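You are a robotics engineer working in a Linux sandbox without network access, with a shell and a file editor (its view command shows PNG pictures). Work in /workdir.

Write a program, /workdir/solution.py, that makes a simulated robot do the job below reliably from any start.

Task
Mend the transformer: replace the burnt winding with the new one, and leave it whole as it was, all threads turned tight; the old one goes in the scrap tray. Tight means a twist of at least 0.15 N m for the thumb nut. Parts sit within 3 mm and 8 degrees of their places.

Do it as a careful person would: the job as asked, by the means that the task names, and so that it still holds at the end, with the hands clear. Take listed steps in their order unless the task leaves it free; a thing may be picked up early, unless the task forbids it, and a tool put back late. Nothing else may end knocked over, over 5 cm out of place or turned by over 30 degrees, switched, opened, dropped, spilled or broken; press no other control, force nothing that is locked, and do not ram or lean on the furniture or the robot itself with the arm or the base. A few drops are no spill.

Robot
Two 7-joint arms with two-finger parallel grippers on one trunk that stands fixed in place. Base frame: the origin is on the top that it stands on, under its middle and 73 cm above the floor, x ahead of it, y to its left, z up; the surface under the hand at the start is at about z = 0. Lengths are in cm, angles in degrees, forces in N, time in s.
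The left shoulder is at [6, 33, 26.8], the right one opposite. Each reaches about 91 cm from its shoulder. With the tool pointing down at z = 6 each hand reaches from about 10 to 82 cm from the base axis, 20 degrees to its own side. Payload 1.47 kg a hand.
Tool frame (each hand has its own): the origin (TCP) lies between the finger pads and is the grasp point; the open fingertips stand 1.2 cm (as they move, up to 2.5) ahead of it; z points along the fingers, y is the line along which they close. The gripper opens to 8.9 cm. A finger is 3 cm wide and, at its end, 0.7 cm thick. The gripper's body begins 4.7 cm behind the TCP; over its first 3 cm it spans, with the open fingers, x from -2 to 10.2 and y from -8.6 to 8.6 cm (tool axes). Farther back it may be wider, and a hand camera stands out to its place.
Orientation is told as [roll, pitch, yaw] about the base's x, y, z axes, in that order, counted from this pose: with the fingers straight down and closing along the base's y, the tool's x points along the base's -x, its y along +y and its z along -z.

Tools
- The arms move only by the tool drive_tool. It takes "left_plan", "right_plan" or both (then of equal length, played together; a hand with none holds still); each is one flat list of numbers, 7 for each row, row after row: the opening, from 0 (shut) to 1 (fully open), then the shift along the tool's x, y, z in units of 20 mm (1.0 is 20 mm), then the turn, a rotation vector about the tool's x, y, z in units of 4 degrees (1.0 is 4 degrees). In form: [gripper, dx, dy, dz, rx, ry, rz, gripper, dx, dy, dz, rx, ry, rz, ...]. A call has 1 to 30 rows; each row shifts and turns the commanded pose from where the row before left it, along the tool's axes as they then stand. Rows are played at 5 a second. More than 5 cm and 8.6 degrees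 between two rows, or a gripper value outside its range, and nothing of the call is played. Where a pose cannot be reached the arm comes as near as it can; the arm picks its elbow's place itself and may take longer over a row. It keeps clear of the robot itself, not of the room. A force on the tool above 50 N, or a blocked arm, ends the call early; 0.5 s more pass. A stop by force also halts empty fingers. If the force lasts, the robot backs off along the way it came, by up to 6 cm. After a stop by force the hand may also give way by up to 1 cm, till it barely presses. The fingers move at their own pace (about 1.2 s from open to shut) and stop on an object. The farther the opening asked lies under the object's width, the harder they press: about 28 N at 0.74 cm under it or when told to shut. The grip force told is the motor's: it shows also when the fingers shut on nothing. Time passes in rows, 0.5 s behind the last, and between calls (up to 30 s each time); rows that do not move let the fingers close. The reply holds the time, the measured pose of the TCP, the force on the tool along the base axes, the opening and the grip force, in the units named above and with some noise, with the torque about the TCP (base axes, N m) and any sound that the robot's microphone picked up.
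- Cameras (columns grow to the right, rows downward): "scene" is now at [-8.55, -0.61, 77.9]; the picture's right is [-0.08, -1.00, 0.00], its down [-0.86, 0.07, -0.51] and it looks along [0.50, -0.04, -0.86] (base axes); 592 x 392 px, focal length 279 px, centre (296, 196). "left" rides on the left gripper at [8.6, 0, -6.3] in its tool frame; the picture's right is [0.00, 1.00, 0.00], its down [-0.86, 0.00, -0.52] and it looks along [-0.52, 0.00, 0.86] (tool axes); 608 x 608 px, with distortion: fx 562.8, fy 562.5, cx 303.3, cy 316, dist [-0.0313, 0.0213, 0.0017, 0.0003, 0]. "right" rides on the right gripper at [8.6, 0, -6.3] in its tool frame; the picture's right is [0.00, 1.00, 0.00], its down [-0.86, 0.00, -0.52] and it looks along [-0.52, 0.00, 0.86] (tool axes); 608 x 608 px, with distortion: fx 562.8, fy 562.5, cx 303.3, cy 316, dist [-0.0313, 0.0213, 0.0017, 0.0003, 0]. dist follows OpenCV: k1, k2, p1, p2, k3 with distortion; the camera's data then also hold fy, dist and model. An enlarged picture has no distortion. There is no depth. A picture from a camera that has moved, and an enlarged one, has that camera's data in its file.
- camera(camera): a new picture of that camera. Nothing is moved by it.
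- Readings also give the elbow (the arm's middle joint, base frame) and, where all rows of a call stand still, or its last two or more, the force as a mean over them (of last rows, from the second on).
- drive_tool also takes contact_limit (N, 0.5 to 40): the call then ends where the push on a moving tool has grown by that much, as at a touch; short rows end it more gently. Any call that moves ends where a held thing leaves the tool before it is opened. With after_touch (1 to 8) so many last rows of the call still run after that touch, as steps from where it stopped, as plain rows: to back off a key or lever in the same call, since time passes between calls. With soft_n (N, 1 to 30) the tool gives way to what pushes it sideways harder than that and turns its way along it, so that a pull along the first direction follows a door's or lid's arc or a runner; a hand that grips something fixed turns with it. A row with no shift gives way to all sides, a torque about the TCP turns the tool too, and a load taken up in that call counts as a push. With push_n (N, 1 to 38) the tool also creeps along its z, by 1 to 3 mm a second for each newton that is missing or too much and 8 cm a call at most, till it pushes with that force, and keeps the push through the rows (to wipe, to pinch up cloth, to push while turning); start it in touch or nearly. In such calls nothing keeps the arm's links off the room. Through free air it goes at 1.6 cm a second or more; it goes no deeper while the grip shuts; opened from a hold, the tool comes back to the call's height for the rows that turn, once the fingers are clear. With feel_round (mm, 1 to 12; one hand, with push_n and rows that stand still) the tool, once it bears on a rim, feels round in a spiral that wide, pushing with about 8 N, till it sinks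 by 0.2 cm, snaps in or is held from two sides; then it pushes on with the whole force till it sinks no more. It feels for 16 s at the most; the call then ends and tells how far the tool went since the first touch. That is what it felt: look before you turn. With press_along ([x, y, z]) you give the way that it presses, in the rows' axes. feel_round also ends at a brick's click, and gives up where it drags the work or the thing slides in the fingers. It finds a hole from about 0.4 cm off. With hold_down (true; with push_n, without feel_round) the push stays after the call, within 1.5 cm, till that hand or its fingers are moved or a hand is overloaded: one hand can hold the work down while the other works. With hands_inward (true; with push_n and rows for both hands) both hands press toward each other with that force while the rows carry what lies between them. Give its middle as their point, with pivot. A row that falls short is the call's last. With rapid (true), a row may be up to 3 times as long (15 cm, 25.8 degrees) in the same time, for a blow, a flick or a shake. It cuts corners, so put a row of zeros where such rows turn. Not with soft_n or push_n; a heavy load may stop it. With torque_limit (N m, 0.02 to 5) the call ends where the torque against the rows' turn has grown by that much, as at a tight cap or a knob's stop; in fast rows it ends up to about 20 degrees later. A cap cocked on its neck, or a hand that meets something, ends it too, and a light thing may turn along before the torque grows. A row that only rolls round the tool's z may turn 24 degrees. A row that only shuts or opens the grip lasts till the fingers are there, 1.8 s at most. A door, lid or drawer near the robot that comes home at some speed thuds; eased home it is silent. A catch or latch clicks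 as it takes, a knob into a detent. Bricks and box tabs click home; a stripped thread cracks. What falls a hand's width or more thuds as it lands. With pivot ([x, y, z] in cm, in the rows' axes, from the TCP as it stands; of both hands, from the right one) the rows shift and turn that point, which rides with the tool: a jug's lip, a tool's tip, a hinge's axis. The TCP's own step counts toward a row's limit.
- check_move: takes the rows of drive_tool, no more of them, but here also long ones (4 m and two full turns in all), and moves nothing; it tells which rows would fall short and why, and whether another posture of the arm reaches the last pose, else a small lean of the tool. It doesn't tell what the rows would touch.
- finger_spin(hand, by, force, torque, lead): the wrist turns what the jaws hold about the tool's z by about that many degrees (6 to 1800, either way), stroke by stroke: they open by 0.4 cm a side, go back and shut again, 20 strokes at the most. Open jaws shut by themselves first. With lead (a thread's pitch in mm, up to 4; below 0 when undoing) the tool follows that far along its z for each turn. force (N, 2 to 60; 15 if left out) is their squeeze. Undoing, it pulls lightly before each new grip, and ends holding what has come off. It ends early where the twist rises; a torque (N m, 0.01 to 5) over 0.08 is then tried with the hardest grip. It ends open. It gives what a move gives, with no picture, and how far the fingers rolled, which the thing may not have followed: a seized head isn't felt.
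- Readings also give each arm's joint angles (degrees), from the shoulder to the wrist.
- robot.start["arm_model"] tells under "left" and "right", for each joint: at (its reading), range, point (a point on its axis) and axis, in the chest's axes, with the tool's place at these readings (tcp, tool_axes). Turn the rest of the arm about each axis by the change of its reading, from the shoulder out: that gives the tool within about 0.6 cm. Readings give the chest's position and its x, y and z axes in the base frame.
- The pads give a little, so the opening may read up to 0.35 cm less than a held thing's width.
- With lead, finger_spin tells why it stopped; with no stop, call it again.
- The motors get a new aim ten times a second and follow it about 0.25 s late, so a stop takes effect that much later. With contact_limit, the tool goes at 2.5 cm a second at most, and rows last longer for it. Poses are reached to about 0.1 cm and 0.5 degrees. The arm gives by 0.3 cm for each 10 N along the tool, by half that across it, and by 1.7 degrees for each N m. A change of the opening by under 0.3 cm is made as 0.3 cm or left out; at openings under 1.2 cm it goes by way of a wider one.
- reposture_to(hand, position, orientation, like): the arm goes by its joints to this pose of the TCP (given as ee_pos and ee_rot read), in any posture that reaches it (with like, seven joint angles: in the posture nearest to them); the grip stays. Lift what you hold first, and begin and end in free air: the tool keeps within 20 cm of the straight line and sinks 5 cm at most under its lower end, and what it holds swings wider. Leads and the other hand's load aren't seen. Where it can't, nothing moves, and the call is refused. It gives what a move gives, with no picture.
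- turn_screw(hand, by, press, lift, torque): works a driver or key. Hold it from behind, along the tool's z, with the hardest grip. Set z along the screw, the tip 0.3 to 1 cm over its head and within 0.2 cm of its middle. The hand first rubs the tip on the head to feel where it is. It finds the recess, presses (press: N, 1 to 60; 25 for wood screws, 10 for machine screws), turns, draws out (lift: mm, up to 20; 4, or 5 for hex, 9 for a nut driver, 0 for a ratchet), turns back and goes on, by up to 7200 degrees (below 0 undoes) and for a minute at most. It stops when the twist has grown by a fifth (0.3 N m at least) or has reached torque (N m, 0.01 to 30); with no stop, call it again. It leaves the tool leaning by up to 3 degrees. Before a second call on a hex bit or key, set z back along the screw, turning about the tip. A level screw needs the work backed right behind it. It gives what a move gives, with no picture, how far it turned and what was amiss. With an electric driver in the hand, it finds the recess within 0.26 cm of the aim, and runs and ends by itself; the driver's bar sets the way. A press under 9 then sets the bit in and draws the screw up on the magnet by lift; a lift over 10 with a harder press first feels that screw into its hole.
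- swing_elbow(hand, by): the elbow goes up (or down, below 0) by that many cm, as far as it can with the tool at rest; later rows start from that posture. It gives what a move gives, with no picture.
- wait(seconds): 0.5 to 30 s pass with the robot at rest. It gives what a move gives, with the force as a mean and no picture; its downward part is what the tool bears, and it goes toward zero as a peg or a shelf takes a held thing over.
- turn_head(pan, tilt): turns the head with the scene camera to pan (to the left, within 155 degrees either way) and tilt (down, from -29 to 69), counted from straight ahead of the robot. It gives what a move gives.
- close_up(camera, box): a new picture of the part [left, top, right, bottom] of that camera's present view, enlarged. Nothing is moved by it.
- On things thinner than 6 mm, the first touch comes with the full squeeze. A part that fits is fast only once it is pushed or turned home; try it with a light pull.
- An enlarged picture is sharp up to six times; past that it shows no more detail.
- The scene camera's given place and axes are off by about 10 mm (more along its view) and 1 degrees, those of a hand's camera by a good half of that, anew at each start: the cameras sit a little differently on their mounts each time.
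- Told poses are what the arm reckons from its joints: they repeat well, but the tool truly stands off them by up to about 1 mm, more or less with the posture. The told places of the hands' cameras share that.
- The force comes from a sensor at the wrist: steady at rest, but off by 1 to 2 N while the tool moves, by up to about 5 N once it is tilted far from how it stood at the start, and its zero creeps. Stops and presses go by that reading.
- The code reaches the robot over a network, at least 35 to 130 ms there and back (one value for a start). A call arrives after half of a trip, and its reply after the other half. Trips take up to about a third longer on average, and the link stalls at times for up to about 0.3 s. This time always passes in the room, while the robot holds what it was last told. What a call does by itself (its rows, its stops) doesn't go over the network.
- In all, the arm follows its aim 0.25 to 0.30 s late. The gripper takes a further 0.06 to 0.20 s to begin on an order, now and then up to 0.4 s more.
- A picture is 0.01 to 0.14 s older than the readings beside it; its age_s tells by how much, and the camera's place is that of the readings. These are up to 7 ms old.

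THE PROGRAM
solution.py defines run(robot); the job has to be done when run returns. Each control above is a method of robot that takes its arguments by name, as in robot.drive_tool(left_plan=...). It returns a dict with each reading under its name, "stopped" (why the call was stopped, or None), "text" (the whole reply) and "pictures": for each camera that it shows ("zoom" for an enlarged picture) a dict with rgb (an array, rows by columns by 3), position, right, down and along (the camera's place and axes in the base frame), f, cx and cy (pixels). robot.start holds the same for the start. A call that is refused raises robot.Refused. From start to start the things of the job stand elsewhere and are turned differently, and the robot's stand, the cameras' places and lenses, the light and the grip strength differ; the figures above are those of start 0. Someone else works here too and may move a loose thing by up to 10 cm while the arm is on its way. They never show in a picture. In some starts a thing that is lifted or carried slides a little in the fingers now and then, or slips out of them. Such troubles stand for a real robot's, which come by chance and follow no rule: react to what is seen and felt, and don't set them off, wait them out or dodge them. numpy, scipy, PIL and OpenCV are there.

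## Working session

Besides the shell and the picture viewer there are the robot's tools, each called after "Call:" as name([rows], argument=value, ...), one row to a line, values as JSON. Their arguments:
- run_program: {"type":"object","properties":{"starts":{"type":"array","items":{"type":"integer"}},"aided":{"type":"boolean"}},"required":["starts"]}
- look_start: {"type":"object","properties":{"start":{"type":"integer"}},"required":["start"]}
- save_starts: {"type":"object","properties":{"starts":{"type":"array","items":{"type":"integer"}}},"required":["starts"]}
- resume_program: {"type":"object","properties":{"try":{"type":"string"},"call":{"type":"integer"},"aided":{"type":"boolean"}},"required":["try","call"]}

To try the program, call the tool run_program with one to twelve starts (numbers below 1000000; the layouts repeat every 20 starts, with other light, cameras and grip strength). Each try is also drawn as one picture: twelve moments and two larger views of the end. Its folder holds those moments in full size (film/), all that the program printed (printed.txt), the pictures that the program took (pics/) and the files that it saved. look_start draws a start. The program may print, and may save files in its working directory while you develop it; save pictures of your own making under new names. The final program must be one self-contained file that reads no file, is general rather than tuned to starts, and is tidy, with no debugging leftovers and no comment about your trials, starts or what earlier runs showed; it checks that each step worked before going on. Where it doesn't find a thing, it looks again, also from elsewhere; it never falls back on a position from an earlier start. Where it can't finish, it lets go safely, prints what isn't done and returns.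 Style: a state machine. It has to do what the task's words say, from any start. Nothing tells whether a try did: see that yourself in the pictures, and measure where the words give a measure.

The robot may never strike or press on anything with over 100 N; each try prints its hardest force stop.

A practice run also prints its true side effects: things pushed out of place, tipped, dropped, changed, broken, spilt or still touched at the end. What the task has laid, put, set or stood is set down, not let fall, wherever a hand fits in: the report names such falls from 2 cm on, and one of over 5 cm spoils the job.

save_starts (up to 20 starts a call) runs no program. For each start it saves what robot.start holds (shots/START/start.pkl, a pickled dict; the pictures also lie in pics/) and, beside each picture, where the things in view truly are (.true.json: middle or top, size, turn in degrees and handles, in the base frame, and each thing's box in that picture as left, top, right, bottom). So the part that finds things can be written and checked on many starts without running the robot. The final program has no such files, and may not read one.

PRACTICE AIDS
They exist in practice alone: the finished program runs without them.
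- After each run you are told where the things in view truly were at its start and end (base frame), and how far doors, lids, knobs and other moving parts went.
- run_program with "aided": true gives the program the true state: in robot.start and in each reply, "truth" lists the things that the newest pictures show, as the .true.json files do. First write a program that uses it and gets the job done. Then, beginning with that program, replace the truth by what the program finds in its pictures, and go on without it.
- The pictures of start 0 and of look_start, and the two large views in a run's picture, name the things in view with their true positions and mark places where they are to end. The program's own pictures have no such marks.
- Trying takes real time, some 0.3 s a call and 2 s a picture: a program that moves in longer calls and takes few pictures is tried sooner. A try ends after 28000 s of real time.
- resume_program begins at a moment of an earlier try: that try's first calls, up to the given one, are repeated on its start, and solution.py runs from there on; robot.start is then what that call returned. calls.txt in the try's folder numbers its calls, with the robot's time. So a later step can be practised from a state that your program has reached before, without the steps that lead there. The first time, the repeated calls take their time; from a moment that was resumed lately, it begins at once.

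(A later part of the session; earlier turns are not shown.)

```bash
cd /workdir; cat dev/src/c_sight.py dev/src/d_hand.py
```

```text
# ---------------------------------------------------------------- pictures

DIRECTIONS = 12
FAINT_EDGE = 0.006
FEWEST_POINTS = 25
# The least and the most warmth, greenness and lightness of each colour, counted from the bench's.
COLOURS = {
    "bench": ((-0.09, -0.03, -1.3), (0.09, 0.03, 0.7)),
    "brown": ((0.7, -0.18, -9.0), (1.9, 0.14, 0.15)),
    "red": ((0.55, -9.0, -9.0), (9.0, -0.15, 9.0)),
    "brass": ((0.7, 0.12, -9.0), (9.0, 9.0, 9.0)),
    "cream": ((0.35, 0.005, -0.9), (1.1, 0.22, 9.0)),
    "silver": ((0.15, -0.06, -0.9), (0.55, 0.04, 9.0)),
    "grey": ((0.17, -0.09, -1.8), (0.7, 0.02, 0.15)),
    "sooty": ((0.3, -0.2, -9.0), (1.3, 0.05, -0.1)),
}
GLINTING = ("brass", "cream", "silver")


def sample(image, pixels):
    flat = np.asarray(pixels, np.float32).reshape(-1, 2)
    grid = np.resize(flat, (len(flat) // 256 + 1, 256, 2))
    values = cv2.remap(image, grid, None, cv2.INTER_LINEAR).reshape(-1, *image.shape[2:])
    return values[:len(flat)].reshape(np.shape(pixels)[:-1] + image.shape[2:])


def patches(mask, width):
    """How much more of the mask lies in a patch of that width, in pixels, than round it."""
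    small = cv2.resize(mask, None, fx=0.25, fy=0.25, interpolation=cv2.INTER_AREA)
    inner, outer = (cv2.GaussianBlur(small, (0, 0), width * share) for share in (0.07, 0.2))
    return cv2.resize(np.maximum(inner - outer, 0), mask.shape[::-1])


def commonest_tint(views):
    tints = np.vstack([view.tint[::6, ::6].reshape(-1, 3) for view in views])
    tint = np.median(tints, 0)
    for radius in (0.2, 0.1, 0.05):
        apart = np.linalg.norm(tints[:, :2] - tint[:2], axis=1)
        tint = np.median(tints[apart <= max(radius, apart.min())], 0)
    return tint


@dataclass
class Mount:
    """How the hand camera truly sits, relative to its told place, and how it sees the bench."""
    pose: np.ndarray = field(default_factory=lambda: np.eye(4))
    bench: np.ndarray = field(default_factory=lambda: np.zeros(3))


class View:
    """A picture from the hand camera, freed of distortion, with the tool's pose at the time."""

    def __init__(self, picture, tool, opening, mount):
        self.lens = np.array([[picture["f"], 0, picture["cx"]],
                              [0, picture.get("fy", picture["f"]), picture["cy"]], [0, 0, 1]])
        rgb = cv2.undistort(np.asarray(picture["rgb"]), self.lens, np.asarray(picture.get("dist", [0.0] * 5)))
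        rgb = cv2.GaussianBlur(rgb.astype(np.float32) / 255, (0, 0), 0.9)
        self.size = np.array(rgb.shape[1::-1])
        self.told = shift(*picture["position"])
        axes = np.c_[picture["right"], picture["down"], picture["along"]]
        self.told[:3, :3] = Rotation.from_matrix(axes).as_matrix()
        self.tool, self.mount, self.slack = tool, mount, Mount()
        self.fingers = Body(finger_shape(opening), tool)
        tone = np.sqrt(rgb + 0.02)
        grey = tone.mean(2, keepdims=True)
        tone = grey + 2.0 * (tone - grey)
        self.slopes = [cv2.Sobel(tone, -1, *order, scale=1 / 8) for order in ((1, 0), (0, 1))]
        red, green, blue = np.moveaxis(np.log(rgb + 0.03), 2, 0)
        self.tint = np.dstack([red - blue, green - (red + blue) / 2, (red + green + blue) / 3])
        self.glare = rgb.min(2) > 0.92
        self.masks, self.edge_maps = {}, {}

    @property
    def camera(self):
        return self.told @ self.mount.pose @ self.slack.pose

    def project(self, points):
        local = carry(inv(self.camera), points)
        return local[..., :2] / np.maximum(local[..., 2:], 1e-3) * np.diag(self.lens)[:2] + self.lens[:2, 2]

    def rays(self, pixels):
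        flat = (np.asarray(pixels, float) - self.lens[:2, 2]) / np.diag(self.lens)[:2]
        return np.concatenate([flat, np.ones_like(flat[..., :1])], -1) @ self.camera[:3, :3].T

    def at_height(self, pixels, height):
        eye, rays = self.camera[:3, 3], self.rays(pixels)
        return eye + rays * (height - eye[2]) / np.minimum(rays[..., 2:], -0.05)

    def scale(self, point):
        """Pixels to the cm at that point."""
        return self.lens[0, 0] / np.linalg.norm(point - self.camera[:3, 3])

    def within(self, pixels, border=6):
        return ((pixels > border) & (pixels < self.size - 1 - border)).all(-1)

    def shows(self, points, bodies, margin=-0.02):
        """Which points are in the picture and hidden neither by the bodies nor by the fingers."""
        shown = self.within(self.project(points))
        for body, grown in [(self.fingers, 0.08)] + [(body, margin) for body in bodies]:
            back = inv(body.pose)
            eye = carry(back, self.camera[:3, 3])
            rays = carry(back, points) - eye
            for prism in body.shape:
                shown[shown] = prism.hit(eye, rays[shown], grown) > 1
        return shown

    def mask(self, colour):
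        if colour not in self.masks:
            low, high = (np.add(bound, self.mount.bench) for bound in COLOURS[colour])
            mask = ((self.tint > low) & (self.tint < high)).all(2)
            self.masks[colour] = mask | self.glare if colour in GLINTING else mask
        return self.masks[colour].astype(np.float32)

    def cover(self, prism, pose):
        """The pixels that the prism covers, with a small margin."""
        hull = cv2.convexHull(np.clip(self.project(carry(pose, prism.corners)), -1e4, 1e4).astype(np.int32))
        image = cv2.fillConvexPoly(np.zeros(self.glare.shape, np.uint8), hull, 1)
        return cv2.polylines(image, [hull], True, 1, 7) > 0

    def unexplained(self, colour, bodies):
        """Where the picture has that colour although neither the fingers nor the bodies account for it."""
        mask = self.mask(colour)
        for prism in self.fingers.shape:
            mask[self.cover(prism, self.tool)] = 0
        for body in bodies:
            for prism in body.shape:
                if prism.colour:
                    mask[self.cover(prism, body.pose) & (self.mask(prism.colour) > 0)] = 0
        return mask

    def likeness(self, body, others):
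        """The share of the body's visible faces that has the colour it should."""
        corners = np.clip(self.project(body.corners()), 0, self.size)
        low, high = corners.min(0), corners.max(0)
        pixels = np.mgrid[low[0]:high[0]:40j, low[1]:high[1]:40j].reshape(2, -1).T
        back = inv(body.pose)
        eye, rays = carry(back, self.camera[:3, 3]), self.rays(pixels) @ back[:3, :3].T
        depths = np.array([prism.hit(eye, rays, -0.08) for prism in body.shape])
        met = np.isfinite(depths.min(0))
        met[met] = self.shows(carry(body.pose, eye + rays[met] * depths.min(0)[met, None]), others, 0.1)
        colours = np.array([prism.colour or "" for prism in body.shape])[depths.argmin(0)]
        shares = [sample(self.mask(colour), pixels[met & (colours == colour)])
                  for colour in set(colours[met]) - {""}]
        return float(np.concatenate(shares).mean()) if shares else 0.0

    def strength(self, pixels, normals):
        """How steeply the colour changes along the normals."""
        across, down = (sample(slope, pixels) for slope in self.slopes)
        nx, ny = normals[..., :1], normals[..., 1:]
        steep = np.linalg.norm(across * nx + down * ny, axis=-1)
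        return np.maximum(steep - 0.7 * np.linalg.norm(down * nx - across * ny, axis=-1), 0)

    def edge_map(self, slop):
        """For each direction and each slop-th pixel, how clearly an edge runs that way close by."""
        if slop not in self.edge_maps:
            across, down = self.slopes
            xx, xy, yy = (across ** 2).sum(2), (across * down).sum(2), (down ** 2).sum(2)
            power = np.hypot(xx - yy, 2 * xy)
            clear = power / (power + (2 * FAINT_EDGE) ** 2)
            direction = np.arctan2(2 * xy, xx - yy)
            around = cv2.getStructuringElement(cv2.MORPH_ELLIPSE, (2 * slop + 1,) * 2)
            maps = (clear * np.maximum(np.cos(direction - 2 * math.pi * k / DIRECTIONS), 0) ** 6
                    for k in range(DIRECTIONS))
            self.edge_maps[slop] = np.array(
                [cv2.blur(cv2.dilate(one, around), (slop + 1,) * 2)[::slop, ::slop].copy() for one in maps])
        return self.edge_maps[slop]


class Trace:
    """The edges of a body that a view should show, and where it does show them."""

    def __init__(self, body, view, others):
        self.body, self.view = body, view
        eye = carry(inv(body.pose), view.camera[:3, 3])
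        edges = [(*prism.edges(eye), prism.weight) for prism in body.shape if prism.weight]
        points, directions = (np.vstack([edge[k] for edge in edges]) for k in (0, 1))
        weights = np.concatenate([np.full(len(edge[0]), edge[2]) for edge in edges])
        shown = view.shows(carry(body.pose, points), [body, *others])
        self.points, self.directions, self.weights = points[shown], directions[shown], weights[shown]

    def __len__(self):
        return len(self.points)

    def pixels(self):
        start = self.view.project(carry(self.body.pose, self.points))
        run = self.view.project(carry(self.body.pose, self.points + 0.01 * self.directions)) - start
        return start, run[:, ::-1] * [1, -1] / np.maximum(np.linalg.norm(run, axis=1), 1e-6)[:, None]

    def search(self, spread):
        """For each point, the distance in pixels to the likeliest edge nearby, and its clearness."""
        pixels, normals = self.pixels()
        steps = np.arange(-math.ceil(2 * spread) - 2, math.ceil(2 * spread) + 3.0)
        line = pixels[:, None] + steps[:, None] * normals[:, None]
        beside = normals[:, None, ::-1] * [1.5, -1.5]
        profile = np.mean([self.view.strength(line + k * beside, normals[:, None]) for k in (-1, 0, 1)], 0)
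        before, here, after = profile[:, :-2], profile[:, 1:-1], profile[:, 2:]
        offsets = steps[1:-1] + np.clip(0.5 * (after - before) / (2 * here - before - after + 1e-9), -0.5, 0.5)
        clear = (here >= before) * (here > after) * here ** 2 / (here ** 2 + FAINT_EDGE ** 2)
        merit = clear * np.exp(-0.5 * (offsets / spread) ** 2)
        best = np.arange(len(merit)), merit.argmax(1)
        return offsets[best], merit[best] * self.weights

    def gradients(self):
        """How the edge points move, in pixels along their normals, with the body and with the camera."""
        _, normals = self.pixels()
        relative = inv(self.view.camera) @ self.body.pose
        local = carry(relative, self.points)
        scaled = normals * self.view.lens[0, 0] / local[:, 2:]
        by_camera = np.c_[scaled, -np.sum(scaled * local[:, :2], 1) / local[:, 2]]
        by_body = by_camera @ relative[:3, :3]
        return (np.c_[by_body, np.radians(np.cross(self.points, by_body))],
                -np.c_[by_camera, np.radians(np.cross(local, by_camera))])

    def scores(self, edges, slop, radius):
        """How well the trace lies on the edge map for each shift within radius, in steps of slop pixels."""
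        pixels, normals = (part[::1 + len(self) // 250] for part in self.pixels())
        weights = self.weights[::1 + len(self) // 250]
        steps = np.arange(-radius, radius + 1)
        bins = np.round(np.arctan2(normals[:, 1], normals[:, 0]) * DIRECTIONS / math.pi).astype(int) % DIRECTIONS
        columns, rows = (np.clip(np.round(pixels[:, k, None] / slop).astype(int) + steps, 0, edges.shape[2 - k] - 1)
                         for k in (0, 1))
        found = edges[bins[:, None, None], rows[:, :, None], columns[:, None, :]]
        return np.tensordot((weights / weights.sum()).astype(np.float32), found, 1)

    def support(self):
        """The share of the trace that lies on edges, with all directions counting alike."""
        _, normals = self.pixels()
        found, sought = (np.linalg.det(normals.T * weights @ normals + 0.01 * np.eye(2))
                         for weights in (self.search(1.5)[1], self.weights))
        return math.sqrt(found / sought)


def adjust(traces, freedom, spreads=(4, 3, 2, 1.5, 1.2, 1.0)):
    """Move bodies and mounts until the traces lie on the pictures' edges.

    freedom lists (body or mount, how far it may plausibly be off in six directions, the axes of these).
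    """
    slots = {id(item): slice(6 * k, 6 * k + 6) for k, (item, _, _) in enumerate(freedom)}
    stiffness = np.zeros((6 * len(freedom),) * 2)
    for item, leeway, axes in freedom:
        local = inv(axes) @ item.pose
        to_axes = np.kron(np.eye(2), local[:3, :3])
        to_axes[:3, 3:] = np.radians(np.cross(local[:3, 3], local[:3, :3].T).T)
        stiffness[slots[id(item)], slots[id(item)]] = to_axes.T / np.maximum(leeway, 1e-3) ** 2 @ to_axes
    moved = np.zeros(len(stiffness))
    for spread in spreads:
        matrix, pull = stiffness.copy(), -stiffness @ moved
        for trace in filter(len, traces):
            offsets, merit = trace.search(spread)
            by_body, by_camera = trace.gradients()
            rates = np.zeros((len(trace), len(moved)))
            for item, part in ((trace.body, by_body), (trace.view.mount, by_camera), (trace.view.slack, by_camera)):
                if id(item) in slots:
                    rates[:, slots[id(item)]] = part
            weighted = rates.T * merit * 0.15
            matrix += weighted @ rates
            pull += weighted @ offsets
        step = np.linalg.solve(matrix, pull)
        moved += step
        for item, _, _ in freedom:
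            item.pose = item.pose @ motion(step[slots[id(item)]])


def rating(body, views, others):
    """How well the pictures bear the body out, in edges and in colour, from 0 to 1."""
    traces = [trace for view in views if len(trace := Trace(body, view, others)) >= FEWEST_POINTS]
    merits = [trace.support() * min(1.0, trace.view.likeness(body, others) / 0.6) for trace in traces]
    return float(np.average(merits, weights=list(map(len, traces)))) if traces else 0.0


def evidence(body, views, others):
    """The edges of the body that the pictures show, less those that they fail to show."""
    traces = filter(len, (Trace(body, view, others) for view in views))
    return sum(np.sum(trace.search(1.5)[1] - 0.35 * trace.weights) for trace in traces)


def matches(shape, guesses, reach, views, others=(), rise=0.0, masks=None):
    """The guessed poses, each shifted by up to reach and rise to suit the edges (on the masks), the best first."""
    middle = Body(shape, guesses[0]).corners().mean(0)
    scale = max(view.scale(middle) for view in views)
    slop = 4 if masks or reach * scale > 40 else 2
    counts = [math.floor(span * scale / slop) for span in (reach, reach, rise)]
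    offsets = np.mgrid[tuple(slice(-count, count + 1) for count in counts)].reshape(3, -1).T * slop / scale
    shifts = [(view.project(middle + offsets) - view.project(middle)) / slop for view in views]
    radius = math.ceil(np.abs(shifts).max())
    maps = [view.edge_map(slop) for view in views]
    if masks:
        maps = [edges * (0.3 + 0.7 * cv2.dilate(masks[view], np.ones((11, 11)))[::slop, ::slop])
                for view, edges in zip(views, maps)]
    found = []
    for guess in guesses:
        total, points = np.zeros(len(offsets)), FEWEST_POINTS
        for view, edges, moved in zip(views, maps, shifts):
            if len(trace := Trace(Body(shape, guess), view, others)):
                total += len(trace) * sample(trace.scores(edges, slop, radius), moved + radius)
                points += len(trace)
        found.append((total.max() / points, shift(*offsets[total.argmax()]) @ guess))
    return [pose for _, pose in sorted(found, key=lambda pair: -pair[0])]


def fit(shape, pose, views, others, leeway, axes=None):
    """The pose close by at which the pictures show the shape, and its rating."""
    body = Body(shape, pose)
    for spreads in ((6, 4, 3, 2), (2, 1.5, 1.2, 1.0)):
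        pivot = shift(*body.pose[:3, 3]) if axes is None else axes
        adjust([Trace(body, view, others) for view in views], [(body, leeway, pivot)], spreads)
    return body.pose, rating(body, views, others)


def find_near(shape, guesses, reach, views, others, leeway, axes=None):
    """The pose within reach of one of the guesses at which the pictures show the shape, and its rating."""
    return fit(shape, matches(shape, guesses, reach, views, others)[0], views, others, leeway, axes)


# ---------------------------------------------------------------- the arm

FULL_OPENING = 8.9
WRIST_RANGE = 140.0
NEAREST_REACH, FARTHEST_REACH = 20.0, 58.0
HAND_LENGTH = 22.0
HIGH = 36.0


class Hand:
    """One arm. It keeps track of the commanded pose, which the rows build on."""

    def __init__(self, robot, side, reading):
        self.robot, self.side, self.reading = robot, side, reading
        self.mirror = 1 if side == "right" else -1
        self.shoulder = np.array([6.0, -33.0 * self.mirror, 26.8])
        self.aim, self.opening = self.pose, self.width

    def read(self, name):
        return self.reading[f"{self.side}_{name}"]

    @property
    def pose(self):
        return shift(*self.read("ee_pos")) @ turn(*self.read("ee_rot")) @ turn(y=180)

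    @property
    def width(self):
        return self.read("grip_width")

    def azimuth(self, point):
        return math.degrees(math.atan2(point[1] - self.shoulder[1], point[0] - self.shoulder[0]))

    def wrist(self, point, yaw):
        """The wrist angle that this yaw takes at this place; also the yaw for a wrist angle."""
        return wrap(self.azimuth(point) - yaw + 180)

    def wrist_at(self, pose):
        return self.wrist(pose[:3, 3], tool_angles(pose)[0])

    def radius(self, point):
        return float(np.linalg.norm(point[:2] - self.shoulder[:2]))

    def within_radii(self, point, least, most):
        """The nearest point at the same height that lies between these distances from the shoulder."""
        radius = self.radius(point)
        return point + (point - self.shoulder) * (1, 1, 0) * (np.clip(radius, least, most) / radius - 1)

    def rows(self, poses):
        plan, last = [], self.aim
        for pose in poses:
            step = step_of(inv(last) @ pose)
            plan += [min(1.0, self.opening / FULL_OPENING), *(step[:3] / 2), *(step[3:] / 4)]
            last = pose
        return {f"{self.side}_plan": [float(number) for number in plan]}

    def straight(self, start, goal, stride=4.0):
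        step = step_of(inv(start) @ goal)
        count = max(1, math.ceil(np.linalg.norm(step[:3]) / stride),
                    math.ceil(np.linalg.norm(step[3:]) / 8))
        return [start @ motion(step * (k + 1) / count) for k in range(count)]

    def route(self, start, goal):
        """Poses on the way to goal that keep off the shoulder and the wrist within its range."""
        ends = [np.r_[pose[:3, 3], self.wrist_at(pose), tool_angles(pose)[1:]] for pose in (start, goal)]
        nearest = min(NEAREST_REACH, *map(self.radius, ends))
        poses, last = [], start
        for share in np.linspace(0, 1, 121)[1:]:
            *point, wrist, tilt, cant = ends[0] + share * (ends[1] - ends[0])
            point = self.within_radii(np.array(point), nearest, math.inf)
            pose = tool_pose(point, self.wrist(point, wrist), tilt, cant)
            step = step_of(inv(last) @ pose)
            if np.linalg.norm(step[:3]) > 3.4 or np.linalg.norm(step[3:]) > 5.8:
                poses.append(last := pose)
        return poses + self.straight(last, goal)

    def reaches(self, poses):
        if len(poses) > 30:
            poses = [poses[round(k)] for k in np.linspace(0, len(poses) - 1, 30)]
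        return "every row is in reach" in self.robot.check_move(**self.rows(poses))["text"]

    def play(self, poses, free=True, **limits):
        """Follow the poses; tells whether the move ran to its end."""
        for first in range(0, len(poses), 30):
            part = poses[first:first + 30]
            path = [self.aim] + part
            self.reading = self.robot.drive_tool(**self.rows(part), **limits)
            self.aim = part[-1]
            if "the measured one" in self.reading["text"]:
                self.aim = self.pose
                return False
            if self.reading["stopped"]:
                along = [p for a, b in zip(path, path[1:]) for p in [a] + self.straight(a, b, 0.04)]
                self.aim = min(along, key=lambda pose: np.linalg.norm(
                    step_of(inv(pose) @ self.pose) * [1, 1, 1, 0.1, 0.1, 0.1]))
                return False
            if "out of reach" in self.reading["text"]:
                self.aim = self.pose
                raise NoWay("the arm fell short")
            if "push_n" in limits:
                self.aim = shift(*(self.pose - self.aim)[:3, 3]) @ self.aim
            elif free:
                self.aim = self.aim @ motion(0.5 * step_of(inv(self.aim) @ self.pose))
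        return True

    def line(self, goal, stride=4.0, rest=0, **limits):
        return self.play(self.straight(self.aim, goal, stride) + [goal] * rest, **limits)

    def rise(self, height, **limits):
        return self.line(raised(self.aim, height), **limits)

    def roll(self, angle, stride=24.0, **limits):
        count = math.ceil(abs(angle) / stride)
        return self.play([self.aim @ turn(z=angle * (k + 1) / count) for k in range(count)], **limits)

    def grip(self, opening):
        self.opening = opening
        self.play([self.aim], free=False)

    def pause(self, seconds):
        self.reading = self.robot.wait(seconds=seconds)

    def draw_in(self):
        """Up and in as far as it goes, so that the arm has room to change its posture."""
        for radius in (math.inf, 30):
            point = self.within_radii(np.maximum(self.aim[:3, 3], (-math.inf, -math.inf, HIGH + 1)), 0, radius)
            with suppress(NoWay):
                self.line(shift(*point - self.aim[:3, 3]) @ self.aim)

    def reposture(self, goal, swivel=0.0):
        """Go to goal with the elbow up and the wrist unwound; swivel turns the shoulder under it."""
        like = [self.mirror * self.azimuth(goal[:3, 3]) - swivel, 0.0, swivel, 95.0, 0.0, 90.0,
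                self.mirror * self.wrist_at(goal)]
        self.reading = self.robot.reposture_to(hand=self.side, position=goal[:3, 3].tolist(),
                                               orientation=angles_of(goal @ turn(y=180)), like=like)
        self.aim = self.pose
        if gap(self.aim, goal) > 2:
            raise Setback(f"the {self.side} arm was held up")
```

```bash
cd /workdir; cat dev/src/e_scene.py dev/src/f_moves.py
```

```text
# ---------------------------------------------------------------- what is known of the bench

TALLEST = 28.0
GLIMPSED, SEEN, FOUND, WELL_SEEN = 0.45, 0.53, 0.6, 0.73
ON_BENCH = (1.0, 1.0, 0.08, 0.3, 0.3, 5.0)
ON_SEAT = (0.1, 0.1, 0.03, 0.3, 0.3, 1.0)
ANYHOW = (1.0, 1.0, 1.0, 15.0, 15.0, 15.0)


@dataclass(eq=False)
class Thing:
    name: str
    kind: Kind
    place: str                  # "frame", "loose", "tray", "hand" or "lost"
    seat: tuple = None          # where it belongs on the frame
    pose: np.ndarray = None     # where it is, or was last seen
    thread: float = 0.0         # how far a nut stands above its seat
    tight: bool = False

    @property
    def shape(self):
        return self.kind.shape

    @property
    def body(self):
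        return Body(self.shape, self.pose)

    @property
    def middle(self):
        return carry(self.pose, self.kind.middle)

    @property
    def stands(self):
        """Whether it is upright on the bench."""
        return lean(self.pose) < 3 and self.pose[2, 3] < 0.3


def swung(pose, angles):
    return [turned(pose, angle, pose[:3, 3]) for angle in angles]


def attitudes(kind, anyhow):
    """Poses over the origin in which the kind rests on the bench or, if anyhow, all poses about the origin."""
    step = 6 if kind is BAR else 10 if kind.size[0] > 8 else 18
    yaws = range(0, max(180, int(kind.period)), step)
    top = 180 if kind.two_sided else 360
    if not anyhow:
        return [kind.resting(roll, yaw) for roll in kind.rests if roll % 360 < top
                for yaw in (yaws if kind.period or roll % 180 else (0,))]
    pitches = sorted(range(-54, 55, max(9, step)), key=abs) if kind.period else (0,)
    rolls = range(0, top, {BAR: 45, CORE: 30}.get(kind, 18))
    return [kind.about_middle(*angles) for angles in product(rolls, pitches, yaws)]


def settled(kind, pose):
    """The pose in its plainest form, made exact if it is close to one of rest on the bench."""
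    middle = carry(pose, kind.middle)
    if kind.two_sided and pose[2, 2] < 0:
        pose = kind.flipped(pose)
    if not kind.period:
        pose = squared(pose, np.cross(UP, pose[:3, 2]))
    for roll in kind.rests:
        exact = shift(*middle[:2]) @ kind.resting(roll, heading(pose))
        if np.abs(Body(kind.shape, exact).corners() - Body(kind.shape, pose).corners()).max() < 0.33:
            return exact
    return pose


class Scene:
    """The things of the job, and for every other spot of the bench how high something may stand there."""

    def __init__(self):
        self.mount, self.calibrated = Mount(), False
        self.frame, self.tray = Thing("transformer", FRAME, "lost"), Thing("scrap tray", TRAY, "lost")
        self.burnt = Thing("burnt winding", BURNT_WINDING, "frame", (LEG, 0, 3.4))
        self.new = Thing("new winding", NEW_WINDING, "lost", (LEG, 0, 3.4))
        self.parts = [self.burnt, self.new,
                      Thing("collar", COLLAR, "frame", (LEG, 0, 5.9)),
                      Thing("upper core", CORE, "frame", (0, 0, 5.0)),
                      Thing("clamp bar", BAR, "frame", (0, 0, 8.6)),
                      Thing("first thumb nut", NUT, "frame", (STUD, 0, 9.6)),
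                      Thing("second thumb nut", NUT, "frame", (-STUD, 0, 9.6))]
        self.cells = np.mgrid[-25:75.0, -75:55.0, :1].transpose(1, 2, 3, 0)[:, :, 0]
        self.heights = np.full(self.cells.shape[:2], TALLEST)
        self.mirages = []       # poses at which a close look did not show what was expected

    def seat(self, part):
        return self.frame.pose @ shift(*part.seat) @ shift(z=part.thread)

    def assembly(self, without=None):
        """The shape of the frame with the parts that are on it."""
        return FRAME.shape + [prism.moved(np.add(part.seat, (0, 0, part.thread)), 0.5) for part in self.parts
                              if part.place == "frame" and part is not without for prism in part.shape]

    def bodies(self, without=None):
        bodies = [thing.body for thing in (self.tray, *self.parts)
                  if thing.place in ("loose", "tray", "hand") and thing is not without]
        if self.frame.place == "loose" and self.frame is not without:
            bodies.append(Body(self.assembly(without), self.frame.pose))
        return bodies

    def shape_of(self, thing):
        return self.assembly() if thing is self.frame else thing.shape

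    def over_frame(self, points, margin):
        local = carry(inv(self.frame.pose), points)
        return (np.abs(local[..., :2]) < np.add((8.5, 5.5), margin)).all(-1)

    def on_seat(self, part):
        """Whether the part's pose is that of its seat, within 3 mm and 6 degrees."""
        offset = inv(self.seat(part)) @ part.pose
        twist = wrap(heading(offset), part.kind.period) if part.kind.period else 0.0
        return np.abs(offset[:3, 3]).max() < 0.3 and max(lean(offset), abs(twist)) < 6

    def in_tray(self, part):
        local = carry(inv(self.tray.pose), part.middle)
        return bool((np.abs(local) < (*(TRAY.size / 2 - 0.5), 3.3)).all())

    # the map of heights

    def carve(self, view):
        """Nothing stands where the camera looks through to the bare bench."""
        bare = cv2.erode(cv2.medianBlur(view.mask("bench"), 5), np.ones((5, 5)))
        for height in np.arange(0.0, TALLEST, 1.5):
            pixels = view.project(self.cells + height * UP)
            free = view.within(pixels) & (sample(bare, pixels) > 0.5)
            self.heights[free] = np.minimum(self.heights[free], height)

    def cells_under(self, points, margin):
        """Which cells lie within margin of the outline round the points."""
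        outline = cv2.convexHull(points[:, :2].astype(np.float32))[:, 0].astype(float)
        return Prism(outline, -99, 99).distance(self.cells.reshape(-1, 3)).reshape(self.heights.shape) < margin

    def off_the_walls(self, point):
        """The nearest point over which the hand can turn: a wall may stand wherever the bench is seen to end."""
        behind = [(-30, -70, 0), (-30, 70, 0)]
        inner = self.cells[self.cells_under(np.vstack([self.cells[self.heights == 0], behind]), -16.0)]
        return inner[np.linalg.norm(inner - point, axis=1).argmin()]

    def explain(self, thing):
        """The bench under a thing that was found holds nothing else."""
        self.heights[self.cells_under(thing.body.corners(), 1.5)] = 0

    def obstacles(self, without=None):
        """Points on all that the gripper has to keep off."""
        cross = ndimage.generate_binary_structure(2, 1)
        heights = ndimage.maximum_filter(self.heights, footprint=cross)
        beside = ndimage.minimum_filter(heights, footprint=cross)
        tops = (self.cells + heights[..., None] * UP)[heights > 0]
        sides = [self.cells[(beside < height) & (height < heights)] + height * UP
                 for height in np.arange(1.0, TALLEST, 2.0)]
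        return np.vstack([tops, *sides, *(body.skin(0.6) for body in self.bodies(without))])

    # finding things

    def confirm(self, thing, views, reach=0.8):
        """Look for the thing close to where it should be, and put its pose right."""
        start = level(thing.pose) if thing in (self.frame, self.tray) else thing.pose
        guesses = swung(start, (0, -5, 5) if thing.kind.period else (0,))
        pose, merit = find_near(self.shape_of(thing), guesses, reach, views, self.bodies(thing), ON_BENCH)
        if merit > SEEN:
            thing.pose = pose
        return merit > SEEN

    def intrudes(self, thing, pose, depth):
        """Whether at that pose the thing would be that deep in the bench or in another thing."""
        skin = Body(thing.shape, pose).skin(0.7)
        return skin[:, 2].min() < -depth or any(np.mean(other.distance(skin) < 0.1 - depth / 2) > 0.08
                                                for other in self.bodies(thing))

    def examine(self, thing, pose, views):
        """The pose close by that suits the views best, and its rating."""
        kind, shape, others = thing.kind, self.shape_of(thing), self.bodies(thing)
        if not self.calibrated:
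            return fit(shape, pose, views, others, (1, 1, 1, 1, 1, 5))
        if not thing.seat or len(views) < 2:
            return fit(shape, pose, views, others, ON_BENCH)
        pose, _ = fit(shape, pose, views, others, ANYHOW, shift(*carry(pose, kind.middle)))
        starts = [pose, kind.flipped(pose)] if kind is NUT else [pose]
        if kind is BAR:
            starts += matches(shape, [pose @ shift(x) for x in (0, -3, 3)], 2.0, views, others)[:1]
        pose, merit = max((fit(shape, start, views, others, ANYHOW, shift(*carry(start, kind.middle)))
                           for start in starts), key=lambda pair: evidence(Body(shape, pair[0]), views, others))
        return settled(kind, pose), 0.0 if self.intrudes(thing, pose, 0.4) else merit

    def spots(self, thing, masks):
        """The points at which the views agree best on a patch of the thing's colour."""
        kind = thing.kind
        near_bare = ndimage.minimum_filter(self.heights, 5 + int(kind.size[1])) == 0
        floor = self.cells[near_bare] if self.calibrated else self.cells.reshape(-1, 3)
        points = floor + kind.middle[2] * UP
        if thing.seat and thing.pose is not None:
            over = floor[self.over_frame(floor, 3.0)]
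            points = np.vstack([floor + 0.8 * UP, floor + 2.0 * UP, *(over + z * UP for z in range(3, 12))])
        votes, voters = np.zeros(len(points)), np.full(len(points), 0.7)
        for view, mask in masks.items():
            width = math.sqrt(kind.size.prod()) * view.scale(view.at_height(view.size / 2, 2.0))
            shown = view.shows(points, [])
            votes[shown] += sample(patches(mask, width), view.project(points[shown]))
            voters += shown
        votes /= voters
        spots = []
        while len(spots) < 8 and votes.max() > 0.01:
            spots.append(points[votes.argmax()])
            votes[np.linalg.norm(points - spots[-1], axis=1) < 2 + kind.size[0] / 4] = 0
        return spots

    def poses_at(self, thing, spot, masks, anyhow):
        """(pose, rating) for the ways in which the thing may lie at the spot."""
        kind = thing.kind
        views = [view for view in masks if view.shows(spot[None], [])[0]]
        views = sorted(views, key=lambda view: np.abs(view.project(spot) - view.size / 2).max())
        views = views[:4 if self.calibrated else 1]
        if len(views) < 1 + anyhow:
            return []
        guesses = [shift(*spot[:2 + anyhow]) @ pose for pose in attitudes(kind, anyhow)]
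        poses = matches(self.shape_of(thing), guesses, 0.25 * kind.size.max() + 1.2, views,
                        rise=1.8 * anyhow, masks=masks if thing.seat else None)
        poses = (pose for pose in poses[:150] if not self.intrudes(thing, pose, 0.9))
        return [self.examine(thing, pose, views) for pose in islice(poses, 8 if anyhow else 2)]

    def candidates(self, thing, views):
        """(pose, rating) wherever the views seem to show the thing, the likeliest first."""
        masks = {view: view.unexplained(thing.shape[0].colour, self.bodies(thing)) for view in views}
        spots, found = self.spots(thing, masks), []
        trials = [(spot, False) for spot in spots if spot[2] < 4]
        if thing.seat and thing.pose is not None:
            found.append(self.examine(thing, raised(self.seat(thing), THREAD * (thing.kind is NUT)), views))
            trials += [(spot, True) for spot in spots[:5]]
        for spot, anyhow in trials:
            if self.calibrated and any(merit > WELL_SEEN for _, merit in found):
                break
            found += self.poses_at(thing, spot, masks, anyhow)
        return sorted((pair for pair in found if pair[1] > GLIMPSED), key=lambda pair: -pair[1])

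    def calibrate(self, views):
        """Work out the camera's mount and the frame's pose from views all round the frame."""
        frame = Body(self.assembly(), level(self.frame.pose))
        marks = np.array([[x, y, z] for x in (-7, 7) for y, z in ((-4, 2), (4, 2), (0, 10))], float)
        sightings = []
        for view in views:
            pose, merit = find_near(frame.shape, swung(frame.pose, (0, -4, 4)), 4.0, [view], [], (1, 1, 1, 2, 2, 3))
            if merit > SEEN:
                sightings.append((view, view.project(carry(pose, marks))))
        if len(sightings) < 5:
            raise Setback("the transformer is not seen from enough sides")
        start = frame.pose

        def misfit(values):
            self.mount.pose, frame.pose = motion(values[:6]), start @ shift(*values[6:8]) @ turn(z=values[8])
            return np.concatenate([values[:6], *((view.project(carry(frame.pose, marks)) - pixels).ravel()
                                                 for view, pixels in sightings)])

        misfit(least_squares(misfit, np.zeros(9), loss="soft_l1").x)
        views = [view for view, _ in sightings]
        for spreads in ((3, 2), (1.5, 1.2, 1.0, 1.0)):
            adjust([Trace(frame, view, []) for view in views],
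                   [(self.mount, [0.5] * 6, self.mount.pose), (frame, (1, 1, 0, 0, 0, 2), frame.pose),
                    *((view.slack, [0.05] * 6, view.slack.pose) for view in views)], spreads)
        if rating(frame, views, []) < 0.65:
            raise Setback("the views of the transformer do not agree")
        self.frame.pose, self.frame.place, self.calibrated = frame.pose, "loose", True


# ---------------------------------------------------------------- ways to take and to put down

FINGER_PLAY, NARROW_PLAY = 1.3, 0.7
TILTS = (0, -10, -20, -29, 15, 30, 45, 60)
STEEPEST_CANT = 42.0


@dataclass
class Option:
    """A pose for the tool, what speaks against it, and the width of the part between the fingers."""
    cost: float
    pose: np.ndarray
    width: float
    play: float = FINGER_PLAY

    @property
    def opening(self):
        return self.width + self.play


def strain(tilt, cant):
    return 9 * math.sqrt(abs(tilt) + 1) + 1.5 * abs(cant)


def upright_grasp(part, yaw):
    pinch = part.kind.pinches[0]
    return tool_pose(carry(part.pose, pinch.middle), yaw) @ shift(z=pinch.depth - fingertip(pinch.width))


def plain_grasps(part):
    return [Option(0.0, upright_grasp(part, heading(part.pose) + spin), part.kind.width)
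            for spin in range(0, 360, part.kind.period or 15)]


def all_grasps(part):
    """The ways to pinch a part, however it lies."""
    for pinch, sign in product(part.kind.pinches, (1, -1)):
        yaw, cant = yaw_and_cant(sign * part.pose[:3, :3] @ pinch.across)
        depths = [pinch.depth, *(depth for depth in (0.35, 0.22, 0.1) if depth < pinch.depth)]
        for tilt in TILTS if abs(cant) < STEEPEST_CANT else ():
            centred = tool_pose(carry(part.pose, pinch.middle), yaw, tilt, cant)
            for aside, depth in product((0, -0.7, 0.7, -1.25, 1.25), depths):
                pose = centred @ shift(aside, 0, depth - fingertip(pinch.width))
                cost = strain(tilt, cant) + 8 * abs(pinch.middle[0]) + 20 * abs(aside) + 10 * (pinch.depth / depth)
                if min(headroom(pose, pinch.width), headroom(pose, pinch.width + FINGER_PLAY)) > 0:
                    yield from (Option(cost, pose, pinch.width), Option(cost + 15, pose, pinch.width, NARROW_PLAY))


def placements(kind, in_hand, width, urge):
    """(cost, the tool's pose) for standing the held part on the origin; a quarter turn off upright costs urge."""
    back = inv(in_hand)
    hanging = tool_pose((0, 0, 0), 0)
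    yield 10 * urge + 500, raised(hanging, -Body(kind.shape, hanging @ in_hand).lowest())
    for quarters, unsettled, pose in kind.landings:
        tool = pose @ back
        _, tilt, cant = tool_angles(tool)
        if min(TILTS) - 3 < tilt < max(TILTS) + 3 and abs(cant) < STEEPEST_CANT:
            fall = max(0.0, -headroom(tool, width))
            if fall < 0.3:
                yield urge * quarters + strain(tilt, cant) + 3 * unsettled + 200 * fall, tool


def held_pose(part, tool):
    """The part's pose in the tool's frame; a round one has its x along the line of the pinch."""
    in_hand = inv(tool) @ part.pose
    return in_hand if part.kind.period else squared(in_hand, ACROSS)


# ---------------------------------------------------------------- moving among the things

AMPLE_ROOM = 2.0
LEAST_ROOM = 0.2
LOOSE_TOP = 3.6
OVERRUN = 0.6
IN_FINGERS = (0.5, 0.03, 0.2, 0.5, 5.0, 0.5)


def clearance(shape, pose, obstacles):
    body = Body(shape, pose)
    corners = body.corners()
    near = obstacles[((obstacles > corners.min(0) - AMPLE_ROOM) & (obstacles < corners.max(0) + AMPLE_ROOM)).all(1)]
    return float(body.distance(near).min(initial=AMPLE_ROOM))


def room_at(option, obstacles):
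    """The room beside the gripper; what lies under the fingertips is no hindrance."""
    floor = Body(finger_shape(option.width), option.pose).lowest() - 0.05
    return clearance(gripper_shape(option.opening), option.pose, obstacles[obstacles[:, 2] > floor])


class Worker:
    """The working hand with its camera: it looks, finds its way and knows what it holds."""

    def __init__(self, robot, scene):
        self.robot, self.scene, self.hand = robot, scene, Hand(robot, "right", robot.start)
        self.held = self.in_hand = self.grasp = None
        self.trusts_grip = True
        self.tare = 0.0         # the upward force as last read in free air
        self.failed_grasps = []

    # finding a way

    def outline(self):
        """The gripper, with a box round what it holds."""
        if not self.held:
            return gripper_shape(self.hand.opening)
        corners = Body(self.held.shape, self.in_hand).corners()
        low, high = corners.min(0), corners.max(0)
        box = Prism(oblong(*(high - low)[:2], *(high + low)[:2] / 2), low[2] - 5, high[2])
        return [*gripper_shape(self.grasp.width), box]

    def path(self, goal):
        """Up, across and down to goal, no higher than need be."""
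        hand, shape, obstacles = self.hand, self.outline(), self.scene.obstacles(self.held)
        height = min(hand.aim[2, 3], goal[2, 3])
        while True:
            start, end = (raised(pose, max(0.0, height - pose[2, 3])) for pose in (hand.aim, goal))
            across = hand.route(start, end)
            if height >= HIGH or all(min(Body(shape, pose).lowest(), clearance(shape, pose, obstacles)) > 1.2
                                     for pose in across):
                return [*hand.straight(hand.aim, start), start, *across, end, *hand.straight(end, goal), goal]
            height = min(HIGH, height + 2)

    def can_go(self, above, pose, obstacles):
        """Whether the arm gets to the pose by way of the one above it."""
        shape = self.outline() if self.held else gripper_shape(self.hand.opening)
        heights = range(0, 24, 3) if slant(pose) > 8 else ()
        return (all(clearance(shape, raised(above, height), obstacles) > 0.3 for height in heights)
                and self.hand.reaches([*self.path(above), pose, raised(pose, -OVERRUN)]))

    def hardship(self, option, obstacles):
        """The cost of a pose that is cramped, awkward for the arm or like one that has failed."""
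        hand, pose = self.hand, option.pose
        wrist = hand.wrist_at(pose)
        if abs(wrist) > WRIST_RANGE or (room := room_at(option, obstacles)) < LEAST_ROOM:
            return math.inf
        radius = hand.radius(backed(pose, HAND_LENGTH)[:3, 3])
        cramped = max(0.0, NEAREST_REACH - radius, (radius - FARTHEST_REACH) / 2)
        swing = abs(wrist - hand.wrist_at(hand.aim)) + abs(wrist) * (1 + slant(pose) / 3)
        failures = sum(alike(pose, failed, 2.0, 20) for failed in self.failed_grasps)
        return 15 * (AMPLE_ROOM - room) + 60 * max(0.0, 0.6 - room) + 20 * cramped + swing / 60 + 80 * failures

    def best_of(self, options, part, above, sequel=lambda option: 0.0):
        """The cheapest option that has room and that the arm reaches; sequel gives the cost of what follows it."""
        obstacles, unreached = self.scene.obstacles(part), []
        queue = sorted((option.cost, number, False, option) for number, option in enumerate(options))
        while queue and queue[0][0] < math.inf and len(unreached) < 50:
            cost, number, judged, option = heapq.heappop(queue)
            if not judged:
                cost += self.hardship(option, obstacles)
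                heapq.heappush(queue, (cost + sequel(option) if cost < math.inf else cost, number, True, option))
            elif not any(alike(option.pose, pose, 3.0, 9) for pose in unreached):
                if self.can_go(above(option.pose), option.pose, obstacles):
                    return option
                unreached.append(option.pose)
        raise NoWay(f"no way to the place for the {part.name}")

    def safe_height(self, points):
        """The height at which fingers or a part are clear of all that is under these points."""
        scene = self.scene
        over_frame = scene.frame.pose is not None and scene.over_frame(points, -0.5).any()
        return 1.0 + (STUD_TOP + 0.4 if over_frame else LOOSE_TOP)

    # moving

    def move(self, poses, **limits):
        arrived = self.hand.play(poses, **limits)
        self.check_hold()
        if not arrived:
            raise Setback("the hand met something")

    def travel(self, goal):
        self.move(self.path(goal))

    def nudge(self, goal):
        self.move([*self.hand.straight(self.hand.aim, goal), goal])
        self.tare = self.hand.read("wrist_force")[2]

    def creep(self, goal, limit=6):
        self.move(self.hand.straight(self.hand.aim, goal, 0.5), contact_limit=limit)

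    def touch_down(self, goal, limit):
        """Lower the held part to goal, and on until it bears; tells how high above goal that was."""
        hand = self.hand
        poses = hand.straight(hand.aim, raised(goal, 0.8), 0.5) if hand.aim[2, 3] > goal[2, 3] + 1.3 else [hand.aim]
        hand.play(poses + hand.straight(poses[-1], raised(goal, -OVERRUN), 0.25), contact_limit=limit, free=False)
        self.check_hold()
        return hand.pose[2, 3] - goal[2, 3]

    def withdraw(self):
        """Away until the fingers and their load are clear of what is under them."""
        hand = self.hand
        if not self.held and slant(hand.aim) > 8 and hand.aim[2, 3] < 15:
            hand.line(backed(hand.aim, 6.0), stride=1.5)
        corners = Body(self.outline(), hand.aim).corners()
        lowest = corners[:, 2].min()
        height = self.safe_height(np.vstack([corners[corners[:, 2] < lowest + 3], hand.aim[:3, 3]]))
        hand.rise(max(0.5, height - lowest), stride=1.5, rest=1)
        self.check_hold()

    # looking

    def look(self):
        picture = self.robot.camera(camera="right")["pictures"]["right"]
        view = View(picture, self.hand.pose, self.hand.width, self.scene.mount)
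        if self.scene.calibrated:
            self.scene.carve(view)
        if self.held:
            self.held.pose = view.tool @ self.in_hand
        return view

    def look_round(self, point):
        """Views of the point from high up on all sides, the side that takes the least turning first."""
        hand = self.hand
        point = hand.within_radii(self.scene.off_the_walls(point) + (HIGH - 2) * UP, 24, 62)
        if not self.held:
            hand.opening = FULL_OPENING
        for wrist in (-125, -45, 45, 125)[::1 if hand.wrist_at(hand.aim) < 0 else -1]:
            pose = tool_pose(point, hand.wrist(point, wrist), 8) @ shift(x=3.0)
            if abs(hand.wrist_at(pose)) <= WRIST_RANGE and hand.reaches(self.path(pose)):
                self.travel(pose)
                yield self.look()

    def sight(self, thing, view):
        """Put the thing's pose right from the view; one that is not where it was is lost."""
        scene = self.scene
        carrier = scene.frame if thing.place == "frame" else thing
        if not scene.confirm(carrier, [view]):
            carrier.place = "lost"
            scene.mirages.append(carrier.pose)
            raise Setback(f"the {carrier.name} is not where it was")
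        if thing is carrier:
            return True
        pose, merit = fit(thing.shape, scene.seat(thing), [view], scene.bodies(thing), ON_SEAT)
        thing.pose = pose if merit > SEEN else scene.seat(thing)
        return merit > SEEN

    # holding

    def approach(self, part, options, sequel=lambda option: 0.0):
        """Bring the open fingers round the part by the best of the options."""
        height = self.safe_height(part.body.corners()) - part.body.lowest()

        def above(pose):
            return backed(pose, min(12.0, max(2.0, height) / -pose[2, 2]))

        self.grasp = grasp = self.best_of(options, part, above, sequel)
        self.hand.opening = grasp.opening
        self.travel(above(grasp.pose))
        for _ in range(3):
            before = part.pose
            self.sight(part, self.look())
            swing = heading(part.pose @ inv(before)) if part.kind.period or lean(before) % 180 > 30 else 0.0
            middle = carry(before, part.kind.middle)
            grasp.pose = shift(*part.middle - middle) @ turned(grasp.pose, swing, middle)
            self.nudge(above(grasp.pose))
            if gap(part.pose, before) < 0.5:
                break
        self.failed_grasps.append(grasp.pose)
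        self.creep(grasp.pose)

    def shut_on(self, part):
        self.hand.grip(0.0)
        if abs(self.hand.width - self.grasp.width) > 0.45:
            raise Setback(f"the fingers did not get the {part.name}")

    def take(self, part, in_hand):
        self.held, self.in_hand, part.place = part, in_hand, "hand"
        self.trusts_grip, self.failed_grasps = True, []

    def check_hold(self):
        """Feel whether the part is still between the fingers."""
        hand, part = self.hand, self.held
        if not part or (abs(hand.width - self.grasp.width) < 0.5 and hand.read("grip_force") > 8):
            return
        hand.pause(1.5)
        if hand.width < 0.5:
            self.held, part.place, part.pose = None, "lost", hand.pose
            raise Setback(f"the {part.name} slipped out")
        if abs(hand.width - self.grasp.width) > 0.5:
            self.grasp.width, self.trusts_grip = hand.width, False
            raise Setback(f"the {part.name} has turned in the fingers")

    def check_grip(self, view):
        """See how the held part sits in the fingers; tells whether it was seen there."""
        part, others = self.held, self.scene.bodies(self.held)
        starts = [part.pose, NUT.flipped(part.pose)] if part.kind is NUT else [part.pose]
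        fits = [find_near(part.shape, [start], 0.5, [view], others, IN_FINGERS, view.tool) for start in starts]
        if max(merit for _, merit in fits) < 0.7:
            slid = [view.tool @ shift(z=depth + 2) @ turn(y=pitch) @ shift(z=-2) @ self.in_hand
                    for depth in (0, -0.6, 0.6, 1.2) for pitch in range(-40, 41, 8)]
            fits.append(find_near(part.shape, slid, 2.0, [view], others, IN_FINGERS, view.tool))
        pose, merit = max(fits, key=lambda pair: evidence(Body(part.shape, pair[0]), [view], others))
        if merit > SEEN:
            part.pose = pose
            self.in_hand = held_pose(part, view.tool)
        return merit > SEEN

    def holds_squarely(self):
        """Whether the part is held well enough to go onto the frame."""
        kind = self.held.kind
        return (self.trusts_grip and abs(self.grasp.width - kind.width) < 0.1
                and abs(carry(self.in_hand, kind.middle)[0]) < 1.2 and slant(self.in_hand) < (8 if kind is NUT else 22))

    def release(self, place):
        part, self.held = self.held, None
        part.place, part.pose = place, self.hand.pose @ self.in_hand
        self.hand.grip(self.grasp.opening)
```

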